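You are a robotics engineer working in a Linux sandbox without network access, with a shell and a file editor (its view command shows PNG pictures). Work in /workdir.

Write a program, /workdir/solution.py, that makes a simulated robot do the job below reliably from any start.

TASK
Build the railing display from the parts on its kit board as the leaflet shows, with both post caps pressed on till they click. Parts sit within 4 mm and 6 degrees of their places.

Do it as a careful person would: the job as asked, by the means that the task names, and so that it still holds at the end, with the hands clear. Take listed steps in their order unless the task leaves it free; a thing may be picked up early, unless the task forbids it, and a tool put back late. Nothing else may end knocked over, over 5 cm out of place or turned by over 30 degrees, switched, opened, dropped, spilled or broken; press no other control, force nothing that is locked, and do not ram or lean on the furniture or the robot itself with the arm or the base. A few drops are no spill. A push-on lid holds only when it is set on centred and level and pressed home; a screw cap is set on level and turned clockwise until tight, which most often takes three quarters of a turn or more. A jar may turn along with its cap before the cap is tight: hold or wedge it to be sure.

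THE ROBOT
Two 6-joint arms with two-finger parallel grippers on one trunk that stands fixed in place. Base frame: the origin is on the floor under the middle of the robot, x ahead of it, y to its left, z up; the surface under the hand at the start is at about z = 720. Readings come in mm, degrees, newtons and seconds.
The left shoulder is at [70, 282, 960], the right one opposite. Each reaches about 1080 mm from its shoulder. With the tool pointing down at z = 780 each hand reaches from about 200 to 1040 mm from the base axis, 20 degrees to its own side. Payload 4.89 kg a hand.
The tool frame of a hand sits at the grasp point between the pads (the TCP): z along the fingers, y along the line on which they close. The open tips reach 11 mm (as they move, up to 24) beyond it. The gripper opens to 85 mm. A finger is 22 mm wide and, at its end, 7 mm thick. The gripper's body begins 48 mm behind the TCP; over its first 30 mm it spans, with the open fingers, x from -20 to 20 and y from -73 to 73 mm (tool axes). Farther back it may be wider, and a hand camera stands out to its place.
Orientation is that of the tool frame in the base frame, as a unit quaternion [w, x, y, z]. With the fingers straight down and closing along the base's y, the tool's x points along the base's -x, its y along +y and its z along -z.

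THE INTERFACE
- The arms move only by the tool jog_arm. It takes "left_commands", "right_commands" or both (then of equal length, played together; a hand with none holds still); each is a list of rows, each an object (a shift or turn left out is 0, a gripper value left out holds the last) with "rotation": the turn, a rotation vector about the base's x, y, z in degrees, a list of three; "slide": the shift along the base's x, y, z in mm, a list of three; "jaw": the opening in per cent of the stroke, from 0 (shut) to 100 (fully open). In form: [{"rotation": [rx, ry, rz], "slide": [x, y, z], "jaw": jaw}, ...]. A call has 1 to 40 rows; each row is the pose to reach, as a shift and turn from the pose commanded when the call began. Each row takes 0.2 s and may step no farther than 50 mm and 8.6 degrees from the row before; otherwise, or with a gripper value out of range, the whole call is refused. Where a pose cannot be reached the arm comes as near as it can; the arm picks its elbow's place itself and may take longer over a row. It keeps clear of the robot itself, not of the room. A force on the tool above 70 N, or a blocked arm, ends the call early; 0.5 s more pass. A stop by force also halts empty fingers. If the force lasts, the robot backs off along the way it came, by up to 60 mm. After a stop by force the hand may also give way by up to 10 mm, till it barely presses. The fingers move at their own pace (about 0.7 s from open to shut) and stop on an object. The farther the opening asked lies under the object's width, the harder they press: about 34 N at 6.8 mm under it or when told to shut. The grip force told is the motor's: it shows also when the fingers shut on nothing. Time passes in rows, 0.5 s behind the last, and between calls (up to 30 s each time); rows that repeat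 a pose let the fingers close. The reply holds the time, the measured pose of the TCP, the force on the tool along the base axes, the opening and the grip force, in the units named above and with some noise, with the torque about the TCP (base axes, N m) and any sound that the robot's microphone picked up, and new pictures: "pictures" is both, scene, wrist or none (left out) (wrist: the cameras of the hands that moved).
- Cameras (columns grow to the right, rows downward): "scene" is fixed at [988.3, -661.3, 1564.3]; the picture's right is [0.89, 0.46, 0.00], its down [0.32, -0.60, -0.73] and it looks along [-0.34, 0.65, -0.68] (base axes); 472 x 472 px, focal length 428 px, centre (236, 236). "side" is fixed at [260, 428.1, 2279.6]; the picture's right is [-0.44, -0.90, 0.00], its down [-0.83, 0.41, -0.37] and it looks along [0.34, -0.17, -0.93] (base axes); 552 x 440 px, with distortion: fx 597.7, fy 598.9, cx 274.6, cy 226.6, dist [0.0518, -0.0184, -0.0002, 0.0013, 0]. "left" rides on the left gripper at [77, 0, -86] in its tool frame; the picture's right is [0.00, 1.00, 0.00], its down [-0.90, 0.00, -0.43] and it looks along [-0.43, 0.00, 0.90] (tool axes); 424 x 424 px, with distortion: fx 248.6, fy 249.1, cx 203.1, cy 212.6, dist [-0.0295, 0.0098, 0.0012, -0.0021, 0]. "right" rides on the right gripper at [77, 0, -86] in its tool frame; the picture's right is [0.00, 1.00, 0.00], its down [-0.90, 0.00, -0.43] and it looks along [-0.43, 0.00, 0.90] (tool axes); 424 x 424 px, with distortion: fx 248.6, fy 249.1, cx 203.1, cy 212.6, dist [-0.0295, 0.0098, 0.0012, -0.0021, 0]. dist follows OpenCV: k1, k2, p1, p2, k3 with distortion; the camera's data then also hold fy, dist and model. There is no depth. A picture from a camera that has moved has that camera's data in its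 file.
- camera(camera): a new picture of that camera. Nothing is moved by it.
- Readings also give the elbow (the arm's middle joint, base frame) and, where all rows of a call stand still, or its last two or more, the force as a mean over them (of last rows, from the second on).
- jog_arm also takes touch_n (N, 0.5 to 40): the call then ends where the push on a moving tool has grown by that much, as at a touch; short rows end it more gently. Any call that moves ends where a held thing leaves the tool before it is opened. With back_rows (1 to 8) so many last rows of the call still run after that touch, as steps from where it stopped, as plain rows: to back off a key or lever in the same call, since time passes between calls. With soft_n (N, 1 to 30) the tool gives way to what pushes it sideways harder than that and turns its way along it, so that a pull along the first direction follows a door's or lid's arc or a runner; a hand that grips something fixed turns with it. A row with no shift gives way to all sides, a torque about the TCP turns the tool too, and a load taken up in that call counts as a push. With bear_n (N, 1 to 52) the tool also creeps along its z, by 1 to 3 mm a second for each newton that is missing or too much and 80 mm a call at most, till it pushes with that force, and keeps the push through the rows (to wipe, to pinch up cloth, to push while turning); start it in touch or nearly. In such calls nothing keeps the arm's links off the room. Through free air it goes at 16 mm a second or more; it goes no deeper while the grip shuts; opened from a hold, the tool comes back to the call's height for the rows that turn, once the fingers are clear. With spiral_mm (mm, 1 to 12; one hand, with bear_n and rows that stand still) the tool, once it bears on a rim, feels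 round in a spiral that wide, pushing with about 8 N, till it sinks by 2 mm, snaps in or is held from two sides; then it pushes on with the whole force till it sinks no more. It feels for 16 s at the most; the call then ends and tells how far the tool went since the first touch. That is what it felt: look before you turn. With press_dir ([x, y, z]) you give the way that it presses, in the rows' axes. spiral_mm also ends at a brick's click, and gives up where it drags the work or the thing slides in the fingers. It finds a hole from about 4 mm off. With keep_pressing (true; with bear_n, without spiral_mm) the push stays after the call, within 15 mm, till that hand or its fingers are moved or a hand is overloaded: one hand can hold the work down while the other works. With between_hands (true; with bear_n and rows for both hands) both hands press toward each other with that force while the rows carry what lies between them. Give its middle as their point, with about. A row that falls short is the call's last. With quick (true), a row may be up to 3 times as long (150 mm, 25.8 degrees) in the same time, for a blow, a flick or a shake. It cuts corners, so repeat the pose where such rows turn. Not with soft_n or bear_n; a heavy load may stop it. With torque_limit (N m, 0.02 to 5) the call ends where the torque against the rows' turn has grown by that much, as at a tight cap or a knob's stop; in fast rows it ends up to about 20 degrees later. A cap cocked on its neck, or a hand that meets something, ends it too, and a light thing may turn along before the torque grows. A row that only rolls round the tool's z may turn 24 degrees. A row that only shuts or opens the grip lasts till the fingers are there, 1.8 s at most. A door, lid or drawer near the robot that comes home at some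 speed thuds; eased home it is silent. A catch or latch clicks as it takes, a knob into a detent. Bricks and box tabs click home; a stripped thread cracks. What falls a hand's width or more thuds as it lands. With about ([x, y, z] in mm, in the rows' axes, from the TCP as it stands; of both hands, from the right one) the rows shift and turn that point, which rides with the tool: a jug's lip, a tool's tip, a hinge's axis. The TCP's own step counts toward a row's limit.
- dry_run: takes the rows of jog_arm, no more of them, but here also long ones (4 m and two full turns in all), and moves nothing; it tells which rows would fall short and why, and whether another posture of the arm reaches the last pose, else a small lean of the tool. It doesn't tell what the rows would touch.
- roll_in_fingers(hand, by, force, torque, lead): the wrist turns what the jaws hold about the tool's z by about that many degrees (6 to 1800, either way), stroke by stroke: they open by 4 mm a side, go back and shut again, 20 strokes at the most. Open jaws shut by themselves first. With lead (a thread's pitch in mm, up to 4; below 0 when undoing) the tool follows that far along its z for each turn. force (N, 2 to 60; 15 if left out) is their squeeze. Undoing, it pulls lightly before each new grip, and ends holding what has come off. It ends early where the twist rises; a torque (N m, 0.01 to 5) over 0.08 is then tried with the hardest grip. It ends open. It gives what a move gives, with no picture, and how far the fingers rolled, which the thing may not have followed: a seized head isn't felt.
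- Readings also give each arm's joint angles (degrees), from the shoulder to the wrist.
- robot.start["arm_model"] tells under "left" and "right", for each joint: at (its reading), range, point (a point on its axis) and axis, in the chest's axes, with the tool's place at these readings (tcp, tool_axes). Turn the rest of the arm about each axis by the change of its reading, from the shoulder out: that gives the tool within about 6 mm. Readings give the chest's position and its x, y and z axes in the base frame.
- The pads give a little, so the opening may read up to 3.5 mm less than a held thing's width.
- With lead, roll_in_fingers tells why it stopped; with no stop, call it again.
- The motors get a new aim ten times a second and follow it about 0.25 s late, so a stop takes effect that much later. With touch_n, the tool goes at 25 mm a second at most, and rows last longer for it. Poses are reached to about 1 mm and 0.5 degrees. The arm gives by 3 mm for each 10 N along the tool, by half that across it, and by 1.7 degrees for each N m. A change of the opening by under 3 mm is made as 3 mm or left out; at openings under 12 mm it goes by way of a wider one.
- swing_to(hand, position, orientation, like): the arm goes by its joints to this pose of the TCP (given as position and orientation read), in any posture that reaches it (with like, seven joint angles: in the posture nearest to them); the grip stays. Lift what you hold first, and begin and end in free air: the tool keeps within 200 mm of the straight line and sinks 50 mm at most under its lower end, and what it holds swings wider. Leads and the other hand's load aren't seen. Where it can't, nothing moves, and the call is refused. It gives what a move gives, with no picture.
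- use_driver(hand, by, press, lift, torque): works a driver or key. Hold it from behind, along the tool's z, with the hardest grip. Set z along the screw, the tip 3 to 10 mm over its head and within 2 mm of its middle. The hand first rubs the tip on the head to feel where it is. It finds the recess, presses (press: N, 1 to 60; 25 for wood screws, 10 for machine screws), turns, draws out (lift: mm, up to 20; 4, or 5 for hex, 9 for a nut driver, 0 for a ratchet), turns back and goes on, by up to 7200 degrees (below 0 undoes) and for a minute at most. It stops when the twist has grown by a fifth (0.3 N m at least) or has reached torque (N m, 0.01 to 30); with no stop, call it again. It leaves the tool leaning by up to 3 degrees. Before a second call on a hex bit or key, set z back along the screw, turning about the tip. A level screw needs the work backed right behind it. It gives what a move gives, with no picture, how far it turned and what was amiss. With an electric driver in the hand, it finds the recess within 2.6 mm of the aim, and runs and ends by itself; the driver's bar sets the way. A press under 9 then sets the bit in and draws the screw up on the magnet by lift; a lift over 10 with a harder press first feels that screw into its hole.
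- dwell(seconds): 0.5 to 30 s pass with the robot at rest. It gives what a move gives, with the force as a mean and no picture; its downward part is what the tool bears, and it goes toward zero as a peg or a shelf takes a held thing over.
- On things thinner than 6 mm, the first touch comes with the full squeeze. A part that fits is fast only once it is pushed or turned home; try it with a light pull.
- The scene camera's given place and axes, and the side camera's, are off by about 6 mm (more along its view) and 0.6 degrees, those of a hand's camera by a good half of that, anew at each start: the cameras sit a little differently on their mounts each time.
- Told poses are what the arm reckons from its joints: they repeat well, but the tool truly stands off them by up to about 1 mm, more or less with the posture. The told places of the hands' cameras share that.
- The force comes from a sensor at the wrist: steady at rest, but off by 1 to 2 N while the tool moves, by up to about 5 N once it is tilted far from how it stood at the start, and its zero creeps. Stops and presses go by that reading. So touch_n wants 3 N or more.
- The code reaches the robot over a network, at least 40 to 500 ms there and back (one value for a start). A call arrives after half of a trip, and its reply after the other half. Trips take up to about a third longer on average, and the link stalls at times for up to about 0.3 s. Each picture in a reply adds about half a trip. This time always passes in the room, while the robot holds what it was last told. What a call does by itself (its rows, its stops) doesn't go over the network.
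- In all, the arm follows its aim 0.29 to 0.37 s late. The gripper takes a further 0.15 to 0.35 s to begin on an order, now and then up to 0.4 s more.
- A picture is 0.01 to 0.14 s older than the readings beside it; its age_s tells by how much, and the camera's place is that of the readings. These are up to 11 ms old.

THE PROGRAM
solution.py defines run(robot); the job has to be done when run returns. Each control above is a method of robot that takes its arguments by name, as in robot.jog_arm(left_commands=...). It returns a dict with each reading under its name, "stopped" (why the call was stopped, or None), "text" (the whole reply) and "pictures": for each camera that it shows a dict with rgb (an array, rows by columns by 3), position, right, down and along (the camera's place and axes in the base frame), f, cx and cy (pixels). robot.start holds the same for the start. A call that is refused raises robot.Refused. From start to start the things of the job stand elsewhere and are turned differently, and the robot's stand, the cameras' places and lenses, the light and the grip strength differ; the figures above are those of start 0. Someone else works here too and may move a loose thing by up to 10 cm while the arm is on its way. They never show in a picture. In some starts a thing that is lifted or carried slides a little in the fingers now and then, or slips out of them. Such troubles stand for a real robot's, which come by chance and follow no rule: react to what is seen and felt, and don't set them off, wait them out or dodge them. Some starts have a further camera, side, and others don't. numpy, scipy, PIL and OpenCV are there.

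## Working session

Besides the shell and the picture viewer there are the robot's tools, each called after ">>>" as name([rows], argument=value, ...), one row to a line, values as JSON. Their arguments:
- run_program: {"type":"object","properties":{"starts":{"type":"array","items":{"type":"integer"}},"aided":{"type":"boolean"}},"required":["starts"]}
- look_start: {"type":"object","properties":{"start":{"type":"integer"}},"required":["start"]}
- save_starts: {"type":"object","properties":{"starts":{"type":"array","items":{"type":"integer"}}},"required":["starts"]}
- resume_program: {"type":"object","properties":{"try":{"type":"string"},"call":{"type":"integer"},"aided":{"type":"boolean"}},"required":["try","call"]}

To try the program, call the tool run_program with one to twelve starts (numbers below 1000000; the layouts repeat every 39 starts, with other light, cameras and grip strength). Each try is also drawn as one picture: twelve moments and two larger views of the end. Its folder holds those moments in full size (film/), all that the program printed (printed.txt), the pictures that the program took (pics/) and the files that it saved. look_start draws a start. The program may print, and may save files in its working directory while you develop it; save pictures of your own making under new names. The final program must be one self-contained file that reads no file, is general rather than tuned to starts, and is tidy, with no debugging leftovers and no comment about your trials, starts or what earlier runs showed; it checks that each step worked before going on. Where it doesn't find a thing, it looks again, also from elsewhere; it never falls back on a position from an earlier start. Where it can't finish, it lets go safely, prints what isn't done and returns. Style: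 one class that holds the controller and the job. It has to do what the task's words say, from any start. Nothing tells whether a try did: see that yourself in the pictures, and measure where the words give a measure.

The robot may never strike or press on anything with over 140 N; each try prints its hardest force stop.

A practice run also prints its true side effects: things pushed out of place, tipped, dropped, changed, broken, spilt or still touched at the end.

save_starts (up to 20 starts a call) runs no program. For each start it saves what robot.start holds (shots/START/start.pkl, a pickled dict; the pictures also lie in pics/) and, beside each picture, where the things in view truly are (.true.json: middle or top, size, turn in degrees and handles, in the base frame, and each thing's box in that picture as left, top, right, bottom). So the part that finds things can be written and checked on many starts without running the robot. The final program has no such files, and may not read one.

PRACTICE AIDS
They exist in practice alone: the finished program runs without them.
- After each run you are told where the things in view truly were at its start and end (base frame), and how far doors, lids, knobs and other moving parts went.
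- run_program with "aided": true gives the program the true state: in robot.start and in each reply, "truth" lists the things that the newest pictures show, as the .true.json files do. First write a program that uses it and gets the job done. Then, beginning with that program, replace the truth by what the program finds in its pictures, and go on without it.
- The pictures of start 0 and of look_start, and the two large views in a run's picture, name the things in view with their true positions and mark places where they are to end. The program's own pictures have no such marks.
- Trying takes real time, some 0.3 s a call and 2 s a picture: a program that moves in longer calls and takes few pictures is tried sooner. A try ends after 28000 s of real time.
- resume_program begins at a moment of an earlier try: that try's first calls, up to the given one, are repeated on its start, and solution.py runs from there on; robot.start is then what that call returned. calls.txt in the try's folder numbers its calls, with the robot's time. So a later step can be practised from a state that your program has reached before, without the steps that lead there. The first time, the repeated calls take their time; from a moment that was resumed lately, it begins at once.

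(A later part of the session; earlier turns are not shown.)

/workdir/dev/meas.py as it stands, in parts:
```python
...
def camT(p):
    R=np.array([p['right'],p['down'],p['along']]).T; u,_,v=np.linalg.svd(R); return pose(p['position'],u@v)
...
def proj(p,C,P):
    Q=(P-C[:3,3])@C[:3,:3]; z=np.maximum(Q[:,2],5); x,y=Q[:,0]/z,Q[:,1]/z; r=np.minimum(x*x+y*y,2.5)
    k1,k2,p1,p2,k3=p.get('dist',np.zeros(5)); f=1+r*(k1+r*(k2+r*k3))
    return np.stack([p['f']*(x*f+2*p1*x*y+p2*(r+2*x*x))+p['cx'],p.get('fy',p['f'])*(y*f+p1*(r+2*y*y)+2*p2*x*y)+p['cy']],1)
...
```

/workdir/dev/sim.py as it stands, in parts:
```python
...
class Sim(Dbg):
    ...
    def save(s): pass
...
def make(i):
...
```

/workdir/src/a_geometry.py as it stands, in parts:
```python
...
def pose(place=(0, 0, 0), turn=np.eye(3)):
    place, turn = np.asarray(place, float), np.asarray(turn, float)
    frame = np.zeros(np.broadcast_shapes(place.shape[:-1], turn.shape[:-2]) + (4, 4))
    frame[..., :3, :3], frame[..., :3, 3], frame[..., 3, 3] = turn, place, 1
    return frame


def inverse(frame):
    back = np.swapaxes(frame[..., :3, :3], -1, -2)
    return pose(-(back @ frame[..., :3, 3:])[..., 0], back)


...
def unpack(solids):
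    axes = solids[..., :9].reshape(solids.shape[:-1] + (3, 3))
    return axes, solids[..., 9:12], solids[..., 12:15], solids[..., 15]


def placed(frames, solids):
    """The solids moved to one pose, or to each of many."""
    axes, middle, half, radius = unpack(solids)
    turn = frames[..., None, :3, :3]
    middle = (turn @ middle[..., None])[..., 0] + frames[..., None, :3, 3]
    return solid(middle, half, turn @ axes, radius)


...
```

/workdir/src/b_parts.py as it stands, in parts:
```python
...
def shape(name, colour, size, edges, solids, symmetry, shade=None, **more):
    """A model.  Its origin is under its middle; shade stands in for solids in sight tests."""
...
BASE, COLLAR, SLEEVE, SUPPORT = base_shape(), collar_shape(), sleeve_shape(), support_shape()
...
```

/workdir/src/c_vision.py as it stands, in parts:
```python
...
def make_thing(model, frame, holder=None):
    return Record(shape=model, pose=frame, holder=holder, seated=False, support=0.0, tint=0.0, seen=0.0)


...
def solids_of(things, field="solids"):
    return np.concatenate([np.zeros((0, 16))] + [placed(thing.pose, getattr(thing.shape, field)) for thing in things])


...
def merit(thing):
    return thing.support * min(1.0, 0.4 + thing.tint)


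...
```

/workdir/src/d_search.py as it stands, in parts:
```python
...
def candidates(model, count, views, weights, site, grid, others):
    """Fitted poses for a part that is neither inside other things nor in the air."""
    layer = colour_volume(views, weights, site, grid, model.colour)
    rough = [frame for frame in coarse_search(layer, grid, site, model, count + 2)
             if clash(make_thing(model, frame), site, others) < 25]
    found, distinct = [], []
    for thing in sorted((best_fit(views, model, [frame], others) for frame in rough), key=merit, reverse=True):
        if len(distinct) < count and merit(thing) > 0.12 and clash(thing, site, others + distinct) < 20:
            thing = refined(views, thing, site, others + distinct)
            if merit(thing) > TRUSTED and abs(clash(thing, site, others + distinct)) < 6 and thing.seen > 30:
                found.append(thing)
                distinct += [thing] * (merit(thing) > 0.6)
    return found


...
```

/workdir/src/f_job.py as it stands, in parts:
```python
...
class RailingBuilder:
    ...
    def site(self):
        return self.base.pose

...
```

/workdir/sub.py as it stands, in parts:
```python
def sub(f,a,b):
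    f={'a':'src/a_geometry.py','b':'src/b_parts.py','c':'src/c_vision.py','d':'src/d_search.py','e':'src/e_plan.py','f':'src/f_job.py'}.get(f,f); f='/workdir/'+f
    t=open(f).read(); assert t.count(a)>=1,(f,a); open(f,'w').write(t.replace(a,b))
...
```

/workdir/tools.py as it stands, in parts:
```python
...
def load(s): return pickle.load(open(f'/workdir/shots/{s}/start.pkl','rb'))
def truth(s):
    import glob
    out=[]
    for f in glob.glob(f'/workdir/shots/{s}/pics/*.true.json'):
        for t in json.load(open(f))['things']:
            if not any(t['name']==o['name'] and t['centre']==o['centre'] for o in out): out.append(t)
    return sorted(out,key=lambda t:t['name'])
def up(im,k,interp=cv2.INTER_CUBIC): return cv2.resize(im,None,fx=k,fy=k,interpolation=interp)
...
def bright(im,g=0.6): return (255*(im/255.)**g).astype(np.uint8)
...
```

```bash
cd /workdir && cat sub.py build.py res.sh solution.py; cat dev/dbg.py dev/show.py dev/replay.py dev/sv.py dev/sim.py dev/vt.py tools.py; ls runs surv
```

```text
def sub(f,a,b):
    f={'a':'src/a_geometry.py','b':'src/b_parts.py','c':'src/c_vision.py','d':'src/d_search.py','e':'src/e_plan.py','f':'src/f_job.py'}.get(f,f); f='/workdir/'+f
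    t=open(f).read(); assert t.count(a)>=1,(f,a); open(f,'w').write(t.replace(a,b))
def between(f,a,b,new):
    f='/workdir/'+{'a':'src/a_geometry.py','b':'src/b_parts.py','c':'src/c_vision.py','d':'src/d_search.py','e':'src/e_plan.py','f':'src/f_job.py'}.get(f,f)
    t=open(f).read(); i=t.index(a); j=t.index(b,i) if b else len(t); open(f,'w').write(t[:i]+new+t[j:])
import glob,sys
out=''
for f in sorted(glob.glob('/workdir/src/?_*.py')):
    t=''.join(l for l in open(f) if not l.rstrip().endswith('# BUILD')).strip('\n')
    out+=t+'\n\n\n'
open(sys.argv[1] if len(sys.argv)>1 else '/workdir/solution.py','w').write(out.rstrip('\n')+'\n')
#!/bin/bash
# res.sh [run call]: write the dev stub
if [ -z "$1" ]; then F="None"; else F="resumed('$1',$2)"; fi
cat > /workdir/solution.py <<EE
import sys; sys.path.insert(0,'/workdir/dev')
from dbg import *
def run(robot): go(robot,$F)
EE
import sys; sys.path.insert(0,'/workdir/dev')
from dbg import *
def run(robot): go(robot,None)
"""Development wrapper: logs, saves state."""
import os
os.environ.setdefault('OMP_NUM_THREADS','1'); os.environ.setdefault('OPENBLAS_NUM_THREADS','1')
import sys,time,pickle,traceback; sys.path[:0]=['/workdir','/workdir/src','/workdir/dev']
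import f_job
from f_job import *
cv2.setNumThreads(1)
np.set_printoptions(precision=1,suppress=True,linewidth=200)
NM={'black post cap':'cap','bracketed post sleeve':'sleeve','cedar hand rail':'hand rail','silver guide rail':'guide rail','white bottom rail':'bottom rail','white rail support':'support','white trim collar':'collar','black baluster':'baluster'}
def log(*a):
    with open('log.txt','a') as f: print(*a,file=f)
def _print(*a): log('PRINT',*a); print(*a)
f_job.print=_print
class Tap:
    def __init__(s,r): s.r=r; s.start=r.start; s.Refused=r.Refused; s.n=0; s.truth=r.start.get('truth'); s.pics=[]; s.tape=[]
    def __getattr__(s,n): return getattr(s.r,n)
    def jog_arm(s,**k):
        rep=s.r.jog_arm(**k); s.n+=1; h='left' if 'left_commands' in k else 'right'; s.tape.append(('jog',k,{a:b for a,b in rep.items() if a!='truth'}))
        o={a:b for a,b in k.items() if 'commands' not in a}; rows=k[h+'_commands']
        extra=[l for l in rep['text'].split('\n') if not l.startswith(('left_','right_','t:','chest','left joints','right joints'))]
        log('   #%d t%.0f %s n%d %s%s p%s f%s w%.1f'%(s.n,rep['t'],h[0],len(rows),' '.join(a[:-2].strip('_')+str(b) for a,b in o.items() if a!='press_dir'),' jaw%.0f'%(rows[0]['jaw']*.85) if 'jaw' in rows[0] else '',np.array(rep[h+'_position']),np.array(rep[h+'_force']),rep[h+'_grip_width']),(rep['stopped'] or '').split('; the commanded')[0].replace('the force on the tool changed by as much as was asked','TOUCH'),' | '.join(l for l in extra if l not in (rep['stopped'] or '') and not l.startswith('stopped'))[:300])
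        return rep
    def camera(s,**k):
        rep=s.r.camera(**k); s.n+=1; s.truth=rep.get('truth'); s.tape.append(('cam',k,rep)); return rep
class Dbg(RailingBuilder):
    def __init__(s,r): super().__init__(Tap(r)); s.t0=time.time(); s.c0=time.process_time(); s.k=0
    def terr(s,th):
        T=[t for t in s.robot.truth or [] if NM.get(t['name'])==th.shape.name]
        if not T: return ''
        c=apply(th.pose,th.shape.middle+([9,0,0] if th.shape is SLEEVE else 0)); t=min(T,key=lambda t:norm(c-t['centre']))
        return 'vs truth %s yaw %.1f/%d tilt %.1f/%d'%(c-t['centre'],np.degrees(np.arctan2(th.pose[1,0],th.pose[0,0])),t['yaw'],angle_between(th.pose[:3,2],UP),t['tilt'])
    def desc(s,th): return '%s at %s sup %.2f tint %.2f seen %d %s'%(th.shape.name,apply(inverse(s.site),middle_of(th)),th.support,th.tint,th.seen,s.terr(th))
    def view(s,camera,picture=None):
        picture=picture or s.robot.camera(camera=camera)['pictures'][camera]
        v=super().view(camera,picture); v.rgb=picture['rgb']; v.n=s.robot.n; return v
    def overlay(s,views,tag):
        ims=[]
        if not views: return
        for v in views:
            im=np.ascontiguousarray(cv2.resize((255*(v.rgb[:424,:424]/255.)**.75).astype(np.uint8),None,fx=1.5,fy=1.5,interpolation=cv2.INTER_CUBIC))
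            for _,t,e in edge_pairs([v],s.others(),[]):
                for p in (project(v,camera_pose(v),apply(t.pose,t.shape.points[e.index]))[0]+.5)*1.5: im[int(p[1]),int(p[0])]=(0,255,0) if not t.holder else (255,0,255)
            ims.append(im)
        while len(ims)>3 and len(ims)%3: ims.append(ims[0]*0)
        im=np.vstack([np.hstack(ims[j:j+3]) for j in range(0,len(ims),3)])
        cv2.imwrite('o%03d_%s.jpg'%(s.robot.n,tag),im[...,::-1],[1,92])
    def calibrate(s,views,reaches):
        super().calibrate(views,reaches)
        log('calib base',s.site[:3,3],'%.2f'%s.base.support,[twist_between(np.eye(4),s.mounts[h].pose) for h in HANDS])
    def search(s,views,**k):
        n=len(s.things); super().search(views,**k)
        for th in s.things[n:]: log('  found',s.desc(th))
        log('  missing',[m.name for m in s.missing()],'cpu %.0f'%(time.process_time()-s.c0)); s.overlay(views,'search')
    def measure(s,views,thing,belief):
        P=thing.pose; super().measure(views,thing,belief)
        log(' measure #%d'%s.robot.n,s.desc(thing),'drift',*[twist_between(np.eye(4),v.drift,v.told[:3,3])[:3] for v in views]); s.overlay(views,thing.shape.name.split()[0])
    def measure_grip(s,hand,views):
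        g=s.grip[hand]; super().measure_grip(hand,views); log(' grip change',twist_between(g,s.grip[hand],apply(inverse(g),(0,0,8))))
    def review(s,views,**k):
        P={id(t):t.pose for t in s.loose()}; L=s.loose(); gone=super().review(views,**k)
        log(' review',[(t.shape.name[:3],twist_between(P[id(t)],t.pose,t.shape.middle)) for t in L if t.pose is not P[id(t)] and norm(twist_between(P[id(t)],t.pose,t.shape.middle))>1.2],'GONE' if gone else '',[t.shape.name for t in gone]); return gone
    def pick(s,thing,hand,grasp):
        log('PICK',hand,s.desc(thing),'grasp',grasp[:3,3],'z',(thing.pose@grasp)[:3,2],'x',(thing.pose@grasp)[:3,0]); super().pick(thing,hand,grasp)
    def set_down(s,*a): log('SETDOWN'); super().set_down(*a)
    def complete(s,step):
        log('=== STEP',step.shape.name,step.goal[:3,3],'call',s.robot.n,'real %.0f cpu %.0f'%(time.time()-s.t0,time.process_time()-s.c0)); s.save(); super().complete(step)
    def take_stock(s):
        if not s.base: super().take_stock()
    def save(s):
        class P(pickle.Pickler):
            def persistent_id(_,o): return o.name if isinstance(o,Record) and hasattr(o,'symmetry') else None
        with open('state%03d.pkl'%s.robot.n,'wb') as f: P(f).dump({k:v for k,v in vars(s).items() if k not in('robot','t0','c0','reading')}|{'reading':{k:v for k,v in s.reading.items() if k not in('pictures','truth')}})
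    def restore(s,run,call):
        import glob
        class U(pickle.Unpickler):
            def persistent_load(_,n): return MODELS[n]
        vars(s).update(U(open(glob.glob('/workdir/runs/%s*/state%03d.pkl'%(run,call))[0],'rb')).load()); s.robot.n=call
        old=s.steps; s.steps=building_steps()
        for a,b in zip(old,s.steps): b.thing=a.thing
    def route(s,hand,*a):
        t0=time.process_time(); r=super().route(hand,*a); dt=time.process_time()-t0
        if r is None or dt>1.5: log('  route',hand,None if r is None else len(r),'cpu %.1f'%dt)
        return r
def resumed(run,call):
    def fn(b):
        b.restore(run,call); b.build()
    return fn
def go(robot,fn=None):
    b=Dbg(robot)
    try: (fn or Dbg.build)(b)
    except Exception as e: print('FAIL',repr(e) if isinstance(e,Setback) else traceback.format_exc()[-400:]); log(traceback.format_exc())
    log('END real %.0f cpu %.0f'%(time.time()-b.t0,time.process_time()-b.c0))
    pickle.dump((robot.start,b.robot.tape),open('tape.pkl','wb'))
import sys,re,glob
f=glob.glob('/workdir/runs/%s*/log.txt'%sys.argv[1])[0]
L=open(f).read().split('\n'); lo=int(sys.argv[2]) if len(sys.argv)>2 else 0; hi=int(sys.argv[3]) if len(sys.argv)>3 else 10**6
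mode=sys.argv[4] if len(sys.argv)>4 else 'some'
n=0
for l in L:
    m=re.match(r'\s+#(\d+) ',l)
    if m: n=int(m[1])
    if not lo<=n<=hi: continue
    if mode!='all':
        if l.startswith(' review []  []') or l.startswith('  found'): continue
        if m and not re.search('stopped|soft|bear|leant|sound|click|thud|fell|short',l): continue
    l=re.sub(r' +',' ',l).replace('[ ','[').replace(' ]',']').replace('the ','').replace('stopped in row','row').replace(' (left hand)','').replace(' (right hand)','').replace('array','')
    print(l[:210])
from dbg import *
import glob
class Replay:
    class Refused(Exception): pass
    def __init__(s,run):
        s.dir=glob.glob('/workdir/runs/%s*/'%run)[0]
        s.start,s.tape=pickle.load(open(s.dir+'tape.pkl','rb')); s.i=0
        s.first=min(int(f[-7:-4]) for f in glob.glob(s.dir+'state*.pkl')) if open(s.dir+'log.txt').read().startswith('===') else 0
    def next(s,kind):
        k,a,rep=s.tape[s.i]; s.i+=1
        assert k==kind,(s.i,k,kind)
        return rep
    def jog_arm(s,**k): return s.next('jog')
    def camera(s,**k): return s.next('cam')
def views_of(b,R,calls):
    V=[]
    for n,(k,a,rep) in enumerate(R.tape[:max(calls)-R.first],1+R.first):
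        if k=='jog': b.reading=rep
        elif n in calls:
            h=a['camera']; v=b.view(h,rep['pictures'][h]); v.n=n; v.truth=rep.get('truth'); V.append(v); b.robot.truth=v.truth
    return V
def at(run,call):
    os.chdir('/workdir/v'); R=Replay(run); b=Dbg(R); b.restore(run,call); R.i=call-R.first; return b,R
"""offline survey from a tape"""
from replay import *
from tools import save,bright,up
def survey_views(run,verbose=False):
    os.makedirs('/tmp/w%d'%os.getpid(),exist_ok=True); os.chdir('/tmp/w%d'%os.getpid()); R=Replay(run); b=Dbg(R); b.overlay=lambda *a:None
    b.find_base()
    calls=[n for n,(k,a,r) in enumerate(R.tape[:28],1) if k=='cam']
    V=views_of(b,R,calls)
    T=[]
    for t in [t for v in V for t in v.truth or []]+list(R.start.get('truth') or []):
        if not any(t['name']==o['name'] and norm(np.subtract(t['centre'],o['centre']))<5 for o in T): T.append(t)
    b.robot.truth=T
    return b,V
def draw(v,things,k=1.5,col=(0,255,0),crop=None):
    im=np.ascontiguousarray(up(bright(v.rgb,.75),k))
    for _,t,e in edge_pairs([v],things,[]):
        for p in (project(v,camera_pose(v),apply(t.pose,t.shape.points[e.index]))[0]+.5)*k: cv2.circle(im,(int(p[0]),int(p[1])),0 if k<2.5 else 1,col,-1)
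    return im
def grid(n,ims,cols):
    ims=list(ims)
    while len(ims)%cols: ims.append(ims[0]*0)
    save(n,np.vstack([np.hstack(ims[j:j+cols]) for j in range(0,len(ims),cols)]))
def crops(V,things,centre,n=6,half=80,k=2.6):
    out=[]
    for v in V:
        p,ok=project(v,camera_pose(v),centre[None])
        if ok[0]:
            im=np.pad(draw(v,things,k),((300,300),(300,300),(0,0))); x,y=(p[0]*k+300).astype(int); h=int(half*k)
            out.append((norm(p[0]-212)+norm(camera_pose(v)[:3,3]-centre),im[y-h:y+h,x-h:x+h]))
    return [o[1] for o in sorted(out,key=lambda o:o[0])[:n]]
def report(b,allp=False):
    out=[]
    for th in b.things:
        T=[t for t in b.robot.truth if NM.get(t['name'])==th.shape.name]
        c=apply(th.pose,th.shape.middle+([9,0,0] if th.shape is SLEEVE else 0))
        if th.shape is LEAFLET: continue
        if not T: out.append('?'+b.desc(th)); continue
        t=min(T,key=lambda t:norm(c-t['centre'])); tilt=angle_between(th.pose[:3,2],UP)
        dt=abs(tilt-t['tilt'])
        if th.shape in (BALUSTER,SUPPORT,COLLAR): dt=min(dt,abs(180-tilt-t['tilt']))
        if allp or norm(c-t['centre'])>3 or dt>3 or merit(th)<.55: out.append(('BAD ' if norm(c-t['centre'])>3 or dt>3 else 'low ')+b.desc(th))
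    return out
if __name__=='__main__':
    for run in sys.argv[1:]:
        t0=time.process_time(); b,V=survey_views(run); b.calibrate(V,COARSE_TO_FINE); b.search(V); b.calibrate(V,FINE)
        print(run,'missing',[m.name for m in b.missing()],'cpu %.0f'%(time.process_time()-t0),flush=True)
        for l in report(b): print('   ',l)
        b.robot.n=0; b.save(); os.rename('state000.pkl','/workdir/surv/%s.pkl'%run.split('start')[-1])
"""planner test with an ideal robot and no pictures"""
from replay import *
from tools import truth
class Fake:
    class Refused(Exception): pass
    def __init__(s):
        s.T={h:PARKED[h].copy() for h in HANDS}; s.w=dict.fromkeys(HANDS,85.); s.t=0; s.start=s.rep(); s.width=None; s.heard=None
    def rep(s):
        r={'t':s.t,'stopped':None,'text':''}
        for h in HANDS:
            q=Rotation.from_matrix(s.T[h][:3,:3]).as_quat(); r[h+'_position']=s.T[h][:3,3].tolist(); r[h+'_orientation']=[q[3],*q[:3]]
            r[h+'_joint angles']=np.insert(solve_arm(h,s.T[h])[0],2,0); r[h+'_grip_width']=s.w[h]; r[h+'_force']=[0,0,0.]
        return r
    def jog_arm(s,**k):
        h='left' if 'left_commands' in k else 'right'; rows=k[h+'_commands']; r=rows[-1]; s.t+=.2*len(rows)+.8
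        s.T[h]=nudge(s.T[h],np.r_[r.get('slide',[0,0,0]),r.get('rotation',[0,0,0])].astype(float),s.T[h][:3,3])
        if 'jaw' in r: s.w[h]=max(r['jaw']*.85,s.width or 0)
        out=s.rep()
        if 'bear_n' in k: out['heard']='snap'
        return out
class Sim(Dbg):
    def view(s,c,picture=None): return Record(told=s.tool(c)@pose(CAMERA_PLACE,rot('y',-CAMERA_SLANT)))
    def measure(s,views,thing,belief): thing.support=thing.tint=.9; thing.seen=200
    def measure_grip(s,*a): return True
    def review(s,*a,**k): return []
    def inspect(s,step,thing,*a): thing.seated,step.thing=True,thing; s.line+=' ' 
    def save(s): pass
    def find_missing(s,*a): raise Setback('lost')
    def pick(s,thing,hand,grasp,*a):
        s.line+='%s:%s%d'%(thing.shape.name[:3],hand[0],angle_between((thing.pose@grasp)[:3,2],-UP)); s.robot.r.width=thing.shape.size[1]; super().pick(thing,hand,grasp,*a); s.robot.r.width=None
    def set_down(s,*a): s.line+='>'; super().set_down(*a)
    def look_at(s,*a):
        v=super().look_at(*a)
        if v is None: s.line+='(blind)'
        return v
def tpose(t):
    m=MODELS[NM[t['name']]]; c=np.array(t['centre'],float)
    if t['tilt']>2 and m is SLEEVE and t['tilt']<60: R=rot('x',t['tilt'])@rot('z',t['yaw'])
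    elif t['tilt']>60: R=rot('z',t['yaw'])@rot('x',90)
    else: R=rot('z',t['yaw'])
    return make_thing(m,pose(c-R@(m.middle+([9,0,0] if m is SLEEVE else 0))+(UP*5 if 2<t['tilt']<30 and m is not SLEEVE else 0),R))
def make(i):
    os.makedirs('/tmp/w%d'%os.getpid(),exist_ok=True); os.chdir('/tmp/w%d'%os.getpid()); open('log.txt','w')
    b=Sim(Fake()); b.line=''
    class U(pickle.Unpickler):
        def persistent_load(_,n): return MODELS[n]
    if os.path.exists('/workdir/surv/%d.pkl'%i):
        S=U(open('/workdir/surv/%d.pkl'%i,'rb')).load(); b.base,b.things=S['base'],S['things']; b.line='* '
        for t in b.things: vars(t).update({k:v for k,v in vars(make_thing(t.shape,t.pose)).items() if k not in vars(t)})
    else:
        T=truth(i); c=[t for t in T if 'base' in t['name']][0]['centre']; b.base=make_thing(BASE,pose((*c[:2],731)))
        b.things=[tpose(t) for t in T if t['name'] in NM]+[make_thing(LEAFLET,b.site@pose((134,385,-7),rot('y',30)))]
    for k,m in enumerate(b.missing()): b.line+='+'+m.name[:3]; b.things.append(make_thing(m,b.site@pose((-100,260+80*k,0))))
    return b
if __name__=='__main__':
    for i in map(int,sys.argv[1:]):
        t0=time.process_time(); b=make(i); msgs=[]; f_job.print=lambda *a:msgs.append(' '.join(map(str,a)))
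        try: b.build()
        except Setback as e: msgs.append(str(e))
        print(i,b.site[:2,3].astype(int),b.line,'t%d cpu%d'%(b.robot.r.t,time.process_time()-t0),list(dict.fromkeys(msgs)) or '',flush=True)
import sys,time; sys.path[:0]=['/workdir','/workdir/src','/workdir/dev']
from tools import *
from d_search import *
from colstat import NM,tpose,site as tsite
np.set_printoptions(precision=2,suppress=True,linewidth=160)
def read(st,hand):
    q=st[hand+'_orientation']; return pose(st[hand+'_position'],Rotation.from_quat([q[1],q[2],q[3],q[0]]).as_matrix())
def robot_solids(tool,w,q,hand):
    out=[]
    for h in HANDS:
        g=placed(tool[h],gripper_solids(w[h],w[h]))
        out.append(np.delete(g,[8,9,10],0) if h==hand else np.concatenate([g,link_solids(h,q[h])]))
    return np.concatenate(out)
def start_views(s,mounts,names=HANDS):
    tool={h:read(s,h) for h in HANDS}; w={h:s[h+'_grip_width'] for h in HANDS}; q={h:np.delete(s[h+'_joint angles'],2) for h in HANDS}
    return [make_view(s['pictures'][n],n,mounts[n],robot_solids(tool,w,q,n)) for n in names if n in s['pictures']]
def draw(view,things,k=2,g=0.8,rgb=None):
    im=np.ascontiguousarray(up(bright(rgb,g),k))
    for v,t,e in edge_pairs([view],things,[]):
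        if v is not view: continue
        px=project(v,camera_pose(v,on_hand(t)),apply(t.pose,t.shape.points[e.index]))[0]
        for p in (px+.5)*k: cv2.circle(im,(int(p[0]),int(p[1])),1,(0,255,0),-1)
    return im
def grid(n,ims,cols):
    ims=list(ims)
    while len(ims)%cols: ims.append(ims[0]*0)
    save(n,np.vstack([np.hstack(ims[j:j+cols]) for j in range(0,len(ims),cols)]))
if __name__=='__main__':
    for i in range(40):
        s=load(i); mounts={n:Record(pose=np.eye(4)) for n in s['pictures']}
        V=start_views(s,mounts,('left','right','scene')); t0=time.time()
        b=search_base(V); S=tsite(truth(i))
        print(i,twist_between(S,b.pose),'%.2f %.2f %d  %.1fs'%(b.support,b.tint,b.seen,time.time()-t0))
import pickle, json, numpy as np, cv2
from PIL import Image
def load(s): return pickle.load(open(f'/workdir/shots/{s}/start.pkl','rb'))
def truth(s):
    import glob
    out=[]
    for f in glob.glob(f'/workdir/shots/{s}/pics/*.true.json'):
        for t in json.load(open(f))['things']:
            if not any(t['name']==o['name'] and t['centre']==o['centre'] for o in out): out.append(t)
    return sorted(out,key=lambda t:t['name'])
def up(im,k,interp=cv2.INTER_CUBIC): return cv2.resize(im,None,fx=k,fy=k,interpolation=interp)
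def save(n,im): Image.fromarray(np.ascontiguousarray(im).astype(np.uint8)).save('/workdir/v/'+n+'.png')
def bright(im,g=0.6): return (255*(im/255.)**g).astype(np.uint8)
def sheet(n,S,names,k=1.5,cols=3,g=0.7,crop=None):
    ims=[]
    for a in names:
        im=S[a]['rgb']
        if crop: im=im[crop[1]:crop[3],crop[0]:crop[2]]
        im=np.ascontiguousarray(up(bright(im,g),k)); cv2.putText(im,str(a),(5,20),0,0.7,(0,255,0),2); ims.append(im)
    while len(ims)%cols: ims.append(ims[0]*0)
    save(n,np.vstack([np.hstack(ims[j:j+cols]) for j in range(0,len(ims),cols)]))
runs:
003_start0
004_start0
005_start0
006_start10
006_start2
006_start31
006_start37
007_start0
008_start0
009_start0
010_start0
011_start0
012_start1
012_start2
012_start3
012_start4
012_start5
012_start6

surv:
```

```bash
cd /workdir && python - <<'E'
from sub import *
sub('d',"""                distinct += [thing] * (merit(thing) > 0.6)
""","""                if merit(thing) > 0.6:
                    distinct.append(thing)
""")
sub('dev/sim.py',"""T=truth(i); c=[t for t in T if 'base' in t['name']][0]['centre']; b.base=make_thing(BASE,pose((*c[:2],731)))""","""T=truth(i); from colstat import site as tsite; b.base=make_thing(BASE,tsite(T))""")
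E
cat dev/colstat.py; export OMP_NUM_THREADS=1 OPENBLAS_NUM_THREADS=1; (python dev/sv.py 009_start0 012_start1 012_start2 012_start3 > /tmp/a.txt 2>&1 & python dev/sv.py 012_start4 012_start5 012_start6 > /tmp/b.txt 2>&1; wait); cat /tmp/a.txt /tmp/b.txt
```

```text
import sys; sys.path[:0]=['/workdir','/workdir/src','/workdir/dev']
from meas import camT,proj
from tools import *
from b_parts import *
NM={'black post cap':CAP,'bracketed post sleeve':SLEEVE,'cedar hand rail':HAND_RAIL,'silver guide rail':GUIDE_RAIL,'white bottom rail':BOTTOM_RAIL,'white rail support':SUPPORT,'white trim collar':COLLAR,'black baluster':BALUSTER}
def tpose(t):
    s=NM[t['name']]; R=rot('z',t['yaw']); p=np.array([*t['centre'][:2],t['foot_top_z'][0]])
    if s is SLEEVE: p=p-R[:,0]*9
    return s,pose(p,R)
def site(T):
    b=[t for t in T if 'baluster' in t['name']]; return pose((b[0]['centre'][0]+55,max(t['centre'][1] for t in b)+276,731))
if __name__=='__main__':
  rng=np.random.default_rng(0); out={}
  for i in range(40):
    s=load(i); T=truth(i); S=site(T)
    for cam in HANDS:
        p=s['pictures'][cam]; C=camT(p); im=cv2.GaussianBlur(p['rgb'].astype(np.float32),(0,0),.8)
        def samp(P):
            uv=proj(p,C,P); ok=(uv>5).all(1)&(uv[:,0]<418)&(uv[:,1]<243); uv=np.round(uv[ok]).astype(int); return im[uv[:,1],uv[:,0]]
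        g=lambda lo,hi: rng.uniform(lo,hi,(200,3))
        d={'pine':samp(apply(S,g((-195,-480,0),(-90,480,0)))),'table':samp(apply(S,g((-225,-500,-11),(-208,500,-11)))),'walnut':samp(apply(S,g((-60,-130,28),(-20,130,28)))),'floor':samp(apply(S,g((-500,-300,-100),(-330,300,-100))))}
        for t in T:
            if t['name'] not in NM or t['tilt']: continue
            sh,P=tpose(t)
            if sh in(BOTTOM_RAIL,GUIDE_RAIL,HAND_RAIL): d[sh.name]=samp(apply(P,g((-135,-8,sh.size[2]),(135,8,sh.size[2]))))
            if sh is SLEEVE: d['sleeve']=samp(apply(P,g((-15,-15,70),(15,15,150))))
            if sh is BALUSTER: d['bal']=samp(apply(P,g((0,0,50),(0,0,140))))
            if sh is CAP: d['cap']=samp(apply(P,g((-15,-15,25),(15,15,25))))
        for k,v in d.items():
            if len(v)>30: out.setdefault(k,{})[i,cam]=np.median(v,0)
  np.set_printoptions(precision=2,suppress=True)
  F=lambda v: np.stack([np.log(v[...,1]),np.log(v[...,0]/v[...,1]),np.log(v[...,1]/v[...,2])],-1)
  for k,v in out.items():
    a=F(np.array(list(v.values()))); r=np.array([F(v[j])-F(out['pine'][j]) for j in v if j in out['pine']])
    print('%-12s n%3d'%(k,len(a)),'abs',np.percentile(a,3,0),np.percentile(a,97,0),' rel pine',np.percentile(r,3,0),np.median(r,0),np.percentile(r,97,0))
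009_start0 missing [] cpu 30
Traceback (most recent call last):
  File "/workdir/dev/sv.py", line 48, in <module>
    b.robot.n=0; b.save(); os.rename('state000.pkl','/workdir/surv/%s.pkl'%run.split('start')[-1])
                 ~~~~~~^^
  File "/workdir/dev/dbg.py", line 72, in save
    with open('state%03d.pkl'%s.robot.n,'wb') as f: P(f).dump({k:v for k,v in vars(s).items() if k not in('robot','t0','c0','reading')}|{'reading':{k:v for k,v in s.reading.items() if k not in('pictures','truth')}})
                                                    ~~~~~~~~~^^^^^^^^^^^^^^^^^^^^^^^^^^^^^^^^^^^^^^^^^^^^^^^^^^^^^^^^^^^^^^^^^^^^^^^^^^^^^^^^^^^^^^^^^^^^^^^^^^^^^^^^^^^^^^^^^^^^^^^^^^^^^^^^^^^^^^^^^^^^^^^^^^^^^^^^^^
AttributeError: Can't get local object 'survey_views.<locals>.<lambda>'
012_start4 missing [] cpu 30
Traceback (most recent call last):
  File "/workdir/dev/sv.py", line 48, in <module>
    b.robot.n=0; b.save(); os.rename('state000.pkl','/workdir/surv/%s.pkl'%run.split('start')[-1])
                 ~~~~~~^^
  File "/workdir/dev/dbg.py", line 72, in save
    with open('state%03d.pkl'%s.robot.n,'wb') as f: P(f).dump({k:v for k,v in vars(s).items() if k not in('robot','t0','c0','reading')}|{'reading':{k:v for k,v in s.reading.items() if k not in('pictures','truth')}})
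                                                    ~~~~~~~~~^^^^^^^^^^^^^^^^^^^^^^^^^^^^^^^^^^^^^^^^^^^^^^^^^^^^^^^^^^^^^^^^^^^^^^^^^^^^^^^^^^^^^^^^^^^^^^^^^^^^^^^^^^^^^^^^^^^^^^^^^^^^^^^^^^^^^^^^^^^^^^^^^^^^^^^^^^
AttributeError: Can't get local object 'survey_views.<locals>.<lambda>'
```

```bash
cd /workdir && python - <<'E'
from sub import *
sub('dev/dbg.py',"('robot','t0','c0','reading')","('robot','t0','c0','reading','overlay')")
E
export OMP_NUM_THREADS=1 OPENBLAS_NUM_THREADS=1; (python dev/sv.py 009_start0 012_start1 012_start2 012_start3 > /tmp/a.txt 2>&1 & python dev/sv.py 012_start4 012_start5 012_start6 > /tmp/b.txt 2>&1; wait); cat /tmp/a.txt /tmp/b.txt | cut -c1-250
```

```text
009_start0 missing [] cpu 27
012_start1 missing [] cpu 28
012_start2 missing [] cpu 20
012_start3 missing [] cpu 27
012_start4 missing [] cpu 30
012_start5 missing [] cpu 23
012_start6 missing [] cpu 16
    BAD hand rail at [-193.3 -304.     7.6] sup 0.79 tint 0.82 seen 199 vs truth [-0.5  0.3 -0.3] yaw 89.5/-90 tilt 12.4/16
```

```bash
cd /workdir && export OMP_NUM_THREADS=1 OPENBLAS_NUM_THREADS=1; (timeout 560 python dev/sim.py $(seq 0 2 38) > /tmp/a.txt 2>&1 & timeout 560 python dev/sim.py $(seq 1 2 38) > /tmp/b.txt 2>&1; wait); cat /tmp/a.txt /tmp/b.txt | sort -n | cut -c1-400
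```

```text
0 [812 182] * col:l30 col:l29 sle:l60 sle:l45 sup:l29 bot:l0 gui:l0 bal:l15 bal:l15 bal:l15 bal:l30 bal:l30 han:l0 cap:l0 cap:l15  t672 cpu22 
1 [863 234] * col:l29 col:l29 sle:l45 sle:r44 sup:l30 bot:l0 gui:l0 bal:l15 bal:l15 bal:l30 bal:l30 bal:l30 han:l14 cap:l14 cap:l15  t686 cpu18 
2 [813 182] * col:l45 col:l29(blind) sle:l44 sle:r14>sle:l44>sle:l15>sle:l15 sup:l15 bot:l0 gui:l0 bal:l14 bal:l15 bal:l15 bal:l30 bal:l30 han:l14 cap:l0 cap:l29  t784 cpu30 
3 [863 183] * col:l30 col:l30(blind) sle:l45 sle:r60 sup:l30 bot:l0 gui:l14 bal:l14 bal:l30 bal:l29 bal:l30 bal:l45 han:l14 cap:l14  t587 cpu21 ['cap: no hand can take the cap where it lies', 'the cap could not be put in']
4 [862 282] * col:l19 col:l29(blind) sle:l29 sle:l45>sle:l14 sup:l14 bot:l0 gui:l1 bal:l14 bal:l15 bal:l15 bal:l30 bal:l30 han:l0 cap:l0 cap:l14  t703 cpu20 
5 [813 232] * col:l29 col:l30(blind) sle:l30 sle:l45 sup:l14 bot:l0 gui:l0 bal:l14 bal:l15 bal:l15 bal:l15 bal:l30 han:l0 cap:l0 cap:l15  t656 cpu20 
6 [812 183] * col:l36 col:l29(blind) sle:l29 sle:r30 sup:l14 bot:l0 gui:l0 bal:l14 bal:l15 bal:l15 bal:l30 bal:l29 han:l12 cap:l0 cap:l14  t673 cpu21 
7 [813 183] col:l30 col:l30 sle:l30>sle:l0 sle:r6 sup:l15 bot:l0 gui:l0 bal:l15 bal:l15 bal:l15 bal:l30 bal:l30 han:l0 cap:l0 cap:l15  t713 cpu24 
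8 [863 183] col:l30 col:l30(blind) sle:l60  t106 cpu11 ['sleeve: no hand can take the sleeve where it lies', 'the sleeve could not be put in']
9 [813 183] col:l30 col:l30(blind) sle:l45 sle:r30 sup:l15 bot:l0 gui:l0 bal:l15 bal:l15 bal:l15 bal:l30 bal:l30 han:l0 cap:l15 cap:l15  t663 cpu21 
10 [863 183] col:l30 col:l30(blind) sle:l45  t107 cpu11 ['sleeve: no hand can take the sleeve where it lies', 'the sleeve could not be put in']
11 [813 183] col:l30 col:l30 sle:l45 sle:l60 sup:l30 bot:l0 gui:l0 bal:l15 bal:l15 bal:l15 bal:l30 bal:l30 han:l0 cap:l0 cap:l15  t690 cpu21 
12 [863 283] col:l30 col:l30(blind) sle:l45 sle:l45 sup:l15 bot:l0 gui:l0 bal:l15 bal:l15 bal:l15 bal:l30 bal:l30 han:l0 cap:l30 cap:l15  t685 cpu18 
13 [813 183] col:l30 col:l30 sle:l45 sle:r15 sup:l30 bot:l0 gui:l0 bal:l15 bal:l15 bal:l15 bal:l30 bal:l30 han:l0 cap:l0 cap:l15  t701 cpu22 
14 [863 183] col:l30 col:l30 sle:r30>sle:l15 sle:r45 sup:l30 bot:l0 gui:l0 bal:l15 bal:l30 bal:l30 bal:l45 bal:l45 han:l15 cap:l15 cap:l15  t689 cpu19 
15 [863 183] col:l30 col:l0>col:l30(blind) sle:l60 sle:l60>sle:l45 sup:l30 bot:l0 gui:l0 bal:l15 bal:l30 bal:l30 bal:l45 bal:l45 han:l15 cap:l0 cap:l15  t733 cpu14 
16 [813 183] col:l30 col:l30(blind) sle:l30 sle:l45 sup:l15 bot:l0 gui:l0 bal:l15 bal:l15 bal:l15 bal:l30 bal:l30 han:l0 cap:l15 cap:l15  t655 cpu14 
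17 [813 183] col:l30 col:l30(blind) sle:l30 sle:r30 sup:l30 bot:l0 gui:l0 bal:l15 bal:l15 bal:l15 bal:l30 bal:l30 han:l0 cap:l0 cap:l15  t657 cpu13 
18 [813 183] col:l30 col:l0>col:l30 sle:l60 sle:l45 sup:l15 bot:l0 gui:l0 bal:l15 bal:l15 bal:l15 bal:l30 bal:l30 han:l0 cap:l0 cap:l15  t684 cpu14 
19 [813 183] col:l30 col:l30 sle:r30>sle:l15  t162 cpu11 ['sleeve: no hand can take the sleeve where it lies', 'the sleeve could not be put in']
20 [913 233] col:l30(blind) col:l30 sle:l15 sle:l60 sup:l30 bot:l0 gui:l30 bal:l30 bal:l30 bal:l30 bal:l45 bal:l45 han:l30 cap:l15 cap:l30  t674 cpu13 
21 [813 183] col:l30 col:l30(blind) sle:l30 sle:l45 sup:l15 bot:l0 gui:l0 bal:l15 bal:l15 bal:l15 bal:l30 bal:l30 han:l15 cap:l0 cap:l15  t664 cpu23 
22 [813 183] col:l30 col:l30 sle:l30 sle:r30 sup:l15 bot:l0 gui:l0 bal:l15 bal:l15 bal:l15 bal:l30 bal:l30 han:l0 cap:l0 cap:l15  t681 cpu20 
23 [813 233] col:l30 col:l0>col:l30 sle:l45 sle:l30 sup:l15 bot:l0 gui:l0 bal:l15 bal:l15 bal:l15 bal:l15 bal:l30 han:l0 cap:l0 cap:l15  t731 cpu21 
24 [863 183] col:l30 col:l0>col:l30(blind) sle:l30 sle:l60>sle:l45 sup:l15 bot:l0 gui:l0 bal:l15 bal:l30 bal:l30 bal:l45 bal:l45 han:l15 cap:l0 cap:l30  t739 cpu19 
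25 [813 233] col:l30 col:l30 sle:l60 sle:r22 sup:l15 bot:l0 gui:l0 bal:l15 bal:l15 bal:l15 bal:l15 bal:l30 han:l0 cap:l0 cap:l15  t703 cpu21 
26 [813 183] col:l30 col:l30 sle:l45>sle:l0 sle:r7 sup:l15 bot:l0 gui:l0 bal:l15 bal:l15 bal:l15 bal:l30 bal:l30 han:l15 cap:l0 cap:l15  t750 cpu23 
27 [863 183] col:l30 col:l30(blind) sle:l60 sle:r30 sup:l15 bot:l0 gui:l0 bal:l15 bal:l30 bal:l30 bal:l45 bal:l45 han:l30 cap:l15 cap:l15  t671 cpu17 
28 [863 183] col:l30 col:l30(blind) sle:l45 sle:r30 sup:l30 bot:l0 gui:l0 bal:l15 bal:l30 bal:l30 bal:l45 bal:l45 han:l15 cap:l0 cap:l15  t673 cpu17 
29 [813 183] col:l30 col:l30(blind) sle:l30 sle:r30 sup:l30 bot:l0 gui:l0 bal:l15 bal:l15 bal:l15 bal:l30 bal:l30 han:l0 cap:l0 cap:l15  t668 cpu21 
30 [813 283] col:l30 col:l30>col:l30(blind) sle:l30 sle:r45 sup:l0 bot:l0 gui:l0 bal:l15 bal:l15 bal:l15 bal:l15 bal:l15 han:l0 cap:l0 cap:l0  t701 cpu22 
31 [813 183] col:l30 col:l30(blind) sle:l30 sle:r5 sup:l30(blind) bot:l0 gui:l0 bal:l15 bal:l15 bal:l15 bal:l30 bal:l30 han:l0 cap:l0 cap:l15  t684 cpu22 
32 [813 183] col:l30 col:l30 sle:l45 sle:r9 sup:l15 bot:l0 gui:l0 bal:l15 bal:l15 bal:l15 bal:l30 bal:l30 han:l0 cap:l0 cap:l15  t680 cpu23 
33 [813 283] col:l30 col:l30(blind) sle:l30 sle:l45 sup:l15 bot:l0 gui:l0 bal:l15 bal:l15 bal:l15 bal:l15 bal:l15  t525 cpu19 ['hand rail: no hand can take the hand rail where it lies', 'the hand rail could not be put in']
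34 [813 233] col:l30 col:l30 sle:l0 sle:l30 sup:l15 bot:l0 gui:l0 bal:l15 bal:l15 bal:l15 bal:l15 bal:l30 han:l15 cap:l15 cap:l15  t711 cpu21 
35 [813 183] col:l30 col:l30 sle:l45 sle:r30 sup:l15 bot:l0 gui:l0 bal:l15 bal:l15 bal:l15 bal:l30 bal:l30 han:l0 cap:l0 cap:l30  t696 cpu20 
36 [863 183] col:l30 col:l30(blind) sle:l30 sle:r30 sup:l15 bot:l0 gui:l0 bal:l15 bal:l30 bal:l30 bal:l45 bal:l45 han:l15 cap:l15 cap:l15  t662 cpu16 
37 [813 183] col:l30 col:l30 sle:r40>sle:l15 sle:r2>sle:l15 sup:l30 bot:l0 gui:l0 bal:l15 bal:l15 bal:l15 bal:l30 bal:l30 han:l0 cap:l0 cap:l15  t745 cpu21 
38 [813 183] col:l30 col:l30>col:l30(blind) sle:l45  t140 cpu11 ['sleeve: no hand can take the sleeve where it lies', 'the sleeve could not be put in']
```

```bash
cd /workdir && cat > dev/top.py <<'E'
from sim import *
from tools import save
def top(b,extra=[],k=0.55,title=''):
    W,H=int(1400*k),int(700*k); im=np.full((H,W,3),235,np.uint8)
    S=inverse(b.site)
    def px(p): return np.c_[(700-p[:,1])*k,(370-p[:,0])*k].astype(np.int32)
    def dr(sol,col):
        for s in sorted(placed(S,sol),key=lambda s:s[11]):
            A,m,h,r=unpack(s); c=m+(np.array(list(product((-1,1),repeat=3)))*(h+r*.8))@A.T
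            cv2.polylines(im,[cv2.convexHull(px(c))],True,col,1)
    dr(placed(b.site,ROOM),(150,150,150)); dr(solids_of([b.base]),(120,70,20))
    for t in b.things: dr(solids_of([t]),{'sleeve':(0,0,255),'collar':(0,150,150),'cap':(0,0,0),'hand rail':(220,100,0),'support':(255,0,255)}.get(t.shape.name,(0,130,0)))
    for e in extra: dr(e,(255,0,0))
    cv2.putText(im,title,(5,20),0,.6,(255,0,0),2)
    return im
if __name__=='__main__':
    ims=[]
    for i in map(int,sys.argv[1:]):
        b=make(i); ims.append(top(b,title='%d %s'%(i,b.site[:2,3].astype(int))))
    while len(ims)%2: ims.append(ims[0]*0)
    save('top',np.vstack([np.hstack(ims[j:j+2]) for j in range(0,len(ims),2)]))
E
python dev/top.py 3 8 10 19 38 33; python - <<'E'
from tools import *
for i in (8,10,19,38,2): print(i,[(t['centre'],t['size'],t['yaw'],t['tilt']) for t in truth(i) if 'sleeve' in t['name']])
E
```

```text
8 [([926.0, -190.0, 841.0], [74.0, 56.0, 220.0], -54.0, 0), ([1040.0, -342.0, 752.0], [74.0, 56.0, 220.0], -83.0, 90)]
10 [([919.0, -139.0, 841.0], [74.0, 56.0, 220.0], -14.0, 0), ([1083.0, -266.0, 757.0], [74.0, 56.0, 220.0], 16.0, 90)]
19 [([1022.0, -50.0, 763.0], [74.0, 56.0, 220.0], 0.0, 93), ([876.0, -308.0, 841.0], [74.0, 56.0, 220.0], -104.0, 0)]
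38 [([865.0, -162.0, 841.0], [74.0, 56.0, 220.0], -66.0, 0), ([1035.0, -239.0, 748.0], [74.0, 56.0, 220.0], 92.0, 90)]
2 [([842.0, -160.0, 841.0], [74.0, 56.0, 220.0], 98.0, 0), ([1036.0, -44.0, 748.0], [74.0, 56.0, 220.0], -90.0, 90)]
```

View /workdir/v/top.png

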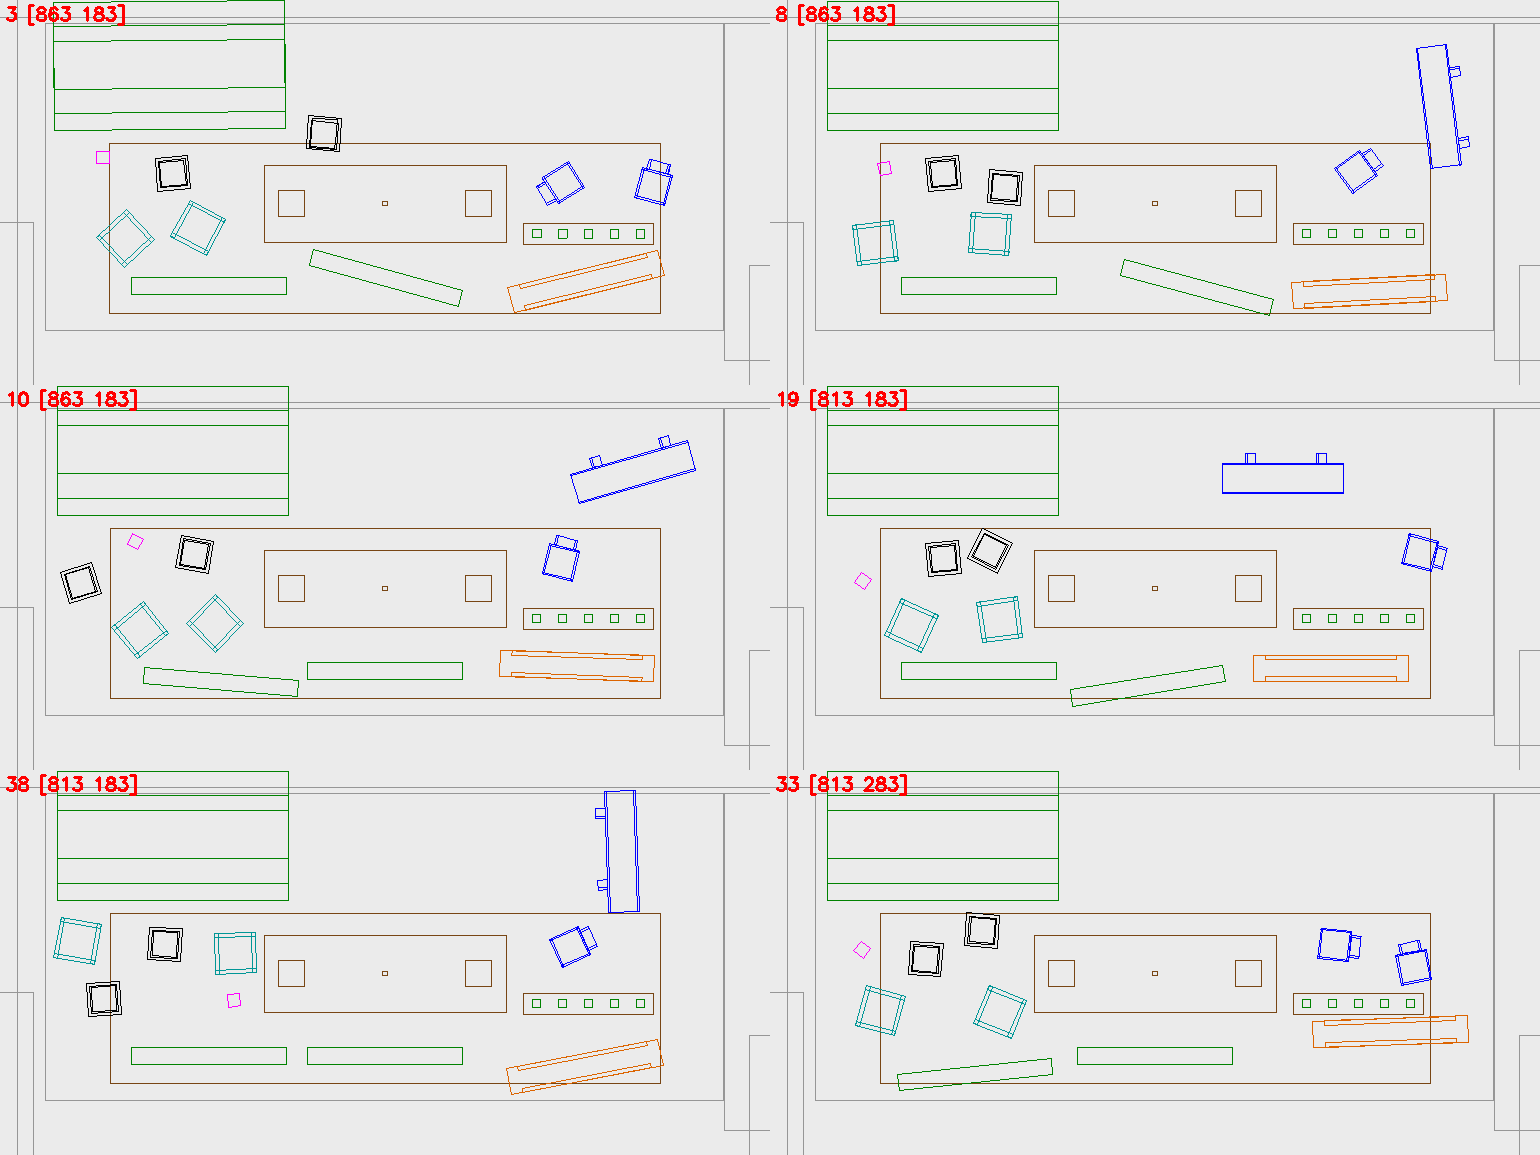

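```bash
cd /workdir && python - <<'E'
import sys; sys.path[:0]=['/workdir','/workdir/src','/workdir/dev']
from tools import *
from meas import camT,proj
ims=[]
for i in (8,10,19,38):
    s=load(i); t=[t for t in truth(i) if 'sleeve' in t['name'] and t['tilt']>60][0]
    print(i,t,list(s['pictures']))
    row=[]
    for cam in ('scene','right'):
        p=s['pictures'][cam]; uv=proj(p,camT(p),np.array([t['centre']],float))[0].astype(int)
        im=np.pad(p['rgb'],((200,200),(200,200),(0,0)))[uv[1]+140:uv[1]+260,uv[0]+140:uv[0]+260]
        row.append(up(bright(im,.7),3))
    ims.append(np.vstack(row))
save('ly',np.hstack(ims))
E
```

```text
8 {'name': 'bracketed post sleeve', 'centre': [1040.0, -342.0, 752.0], 'size': [74.0, 56.0, 220.0], 'yaw': -83.0, 'tilt': 90, 'foot_top_z': [716.0, 788.0], 'box': [420, 272, 494, 363]} ['scene', 'right', 'left', 'side']
10 {'name': 'bracketed post sleeve', 'centre': [1083.0, -266.0, 757.0], 'size': [74.0, 56.0, 220.0], 'yaw': 16.0, 'tilt': 90, 'foot_top_z': [720.0, 794.0], 'box': [364, 108, 427, 174]} ['scene', 'right', 'left', 'side']
19 {'name': 'bracketed post sleeve', 'centre': [1022.0, -50.0, 763.0], 'size': [74.0, 56.0, 220.0], 'yaw': 0.0, 'tilt': 93, 'foot_top_z': [720.0, 806.0], 'box': [347, 237, 380, 269]} ['scene', 'right', 'left', 'side']
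38 {'name': 'bracketed post sleeve', 'centre': [1035.0, -239.0, 748.0], 'size': [74.0, 56.0, 220.0], 'yaw': 92.0, 'tilt': 90, 'foot_top_z': [720.0, 776.0], 'box': [366, 93, 409, 162]} ['scene', 'right', 'left', 'side']
```

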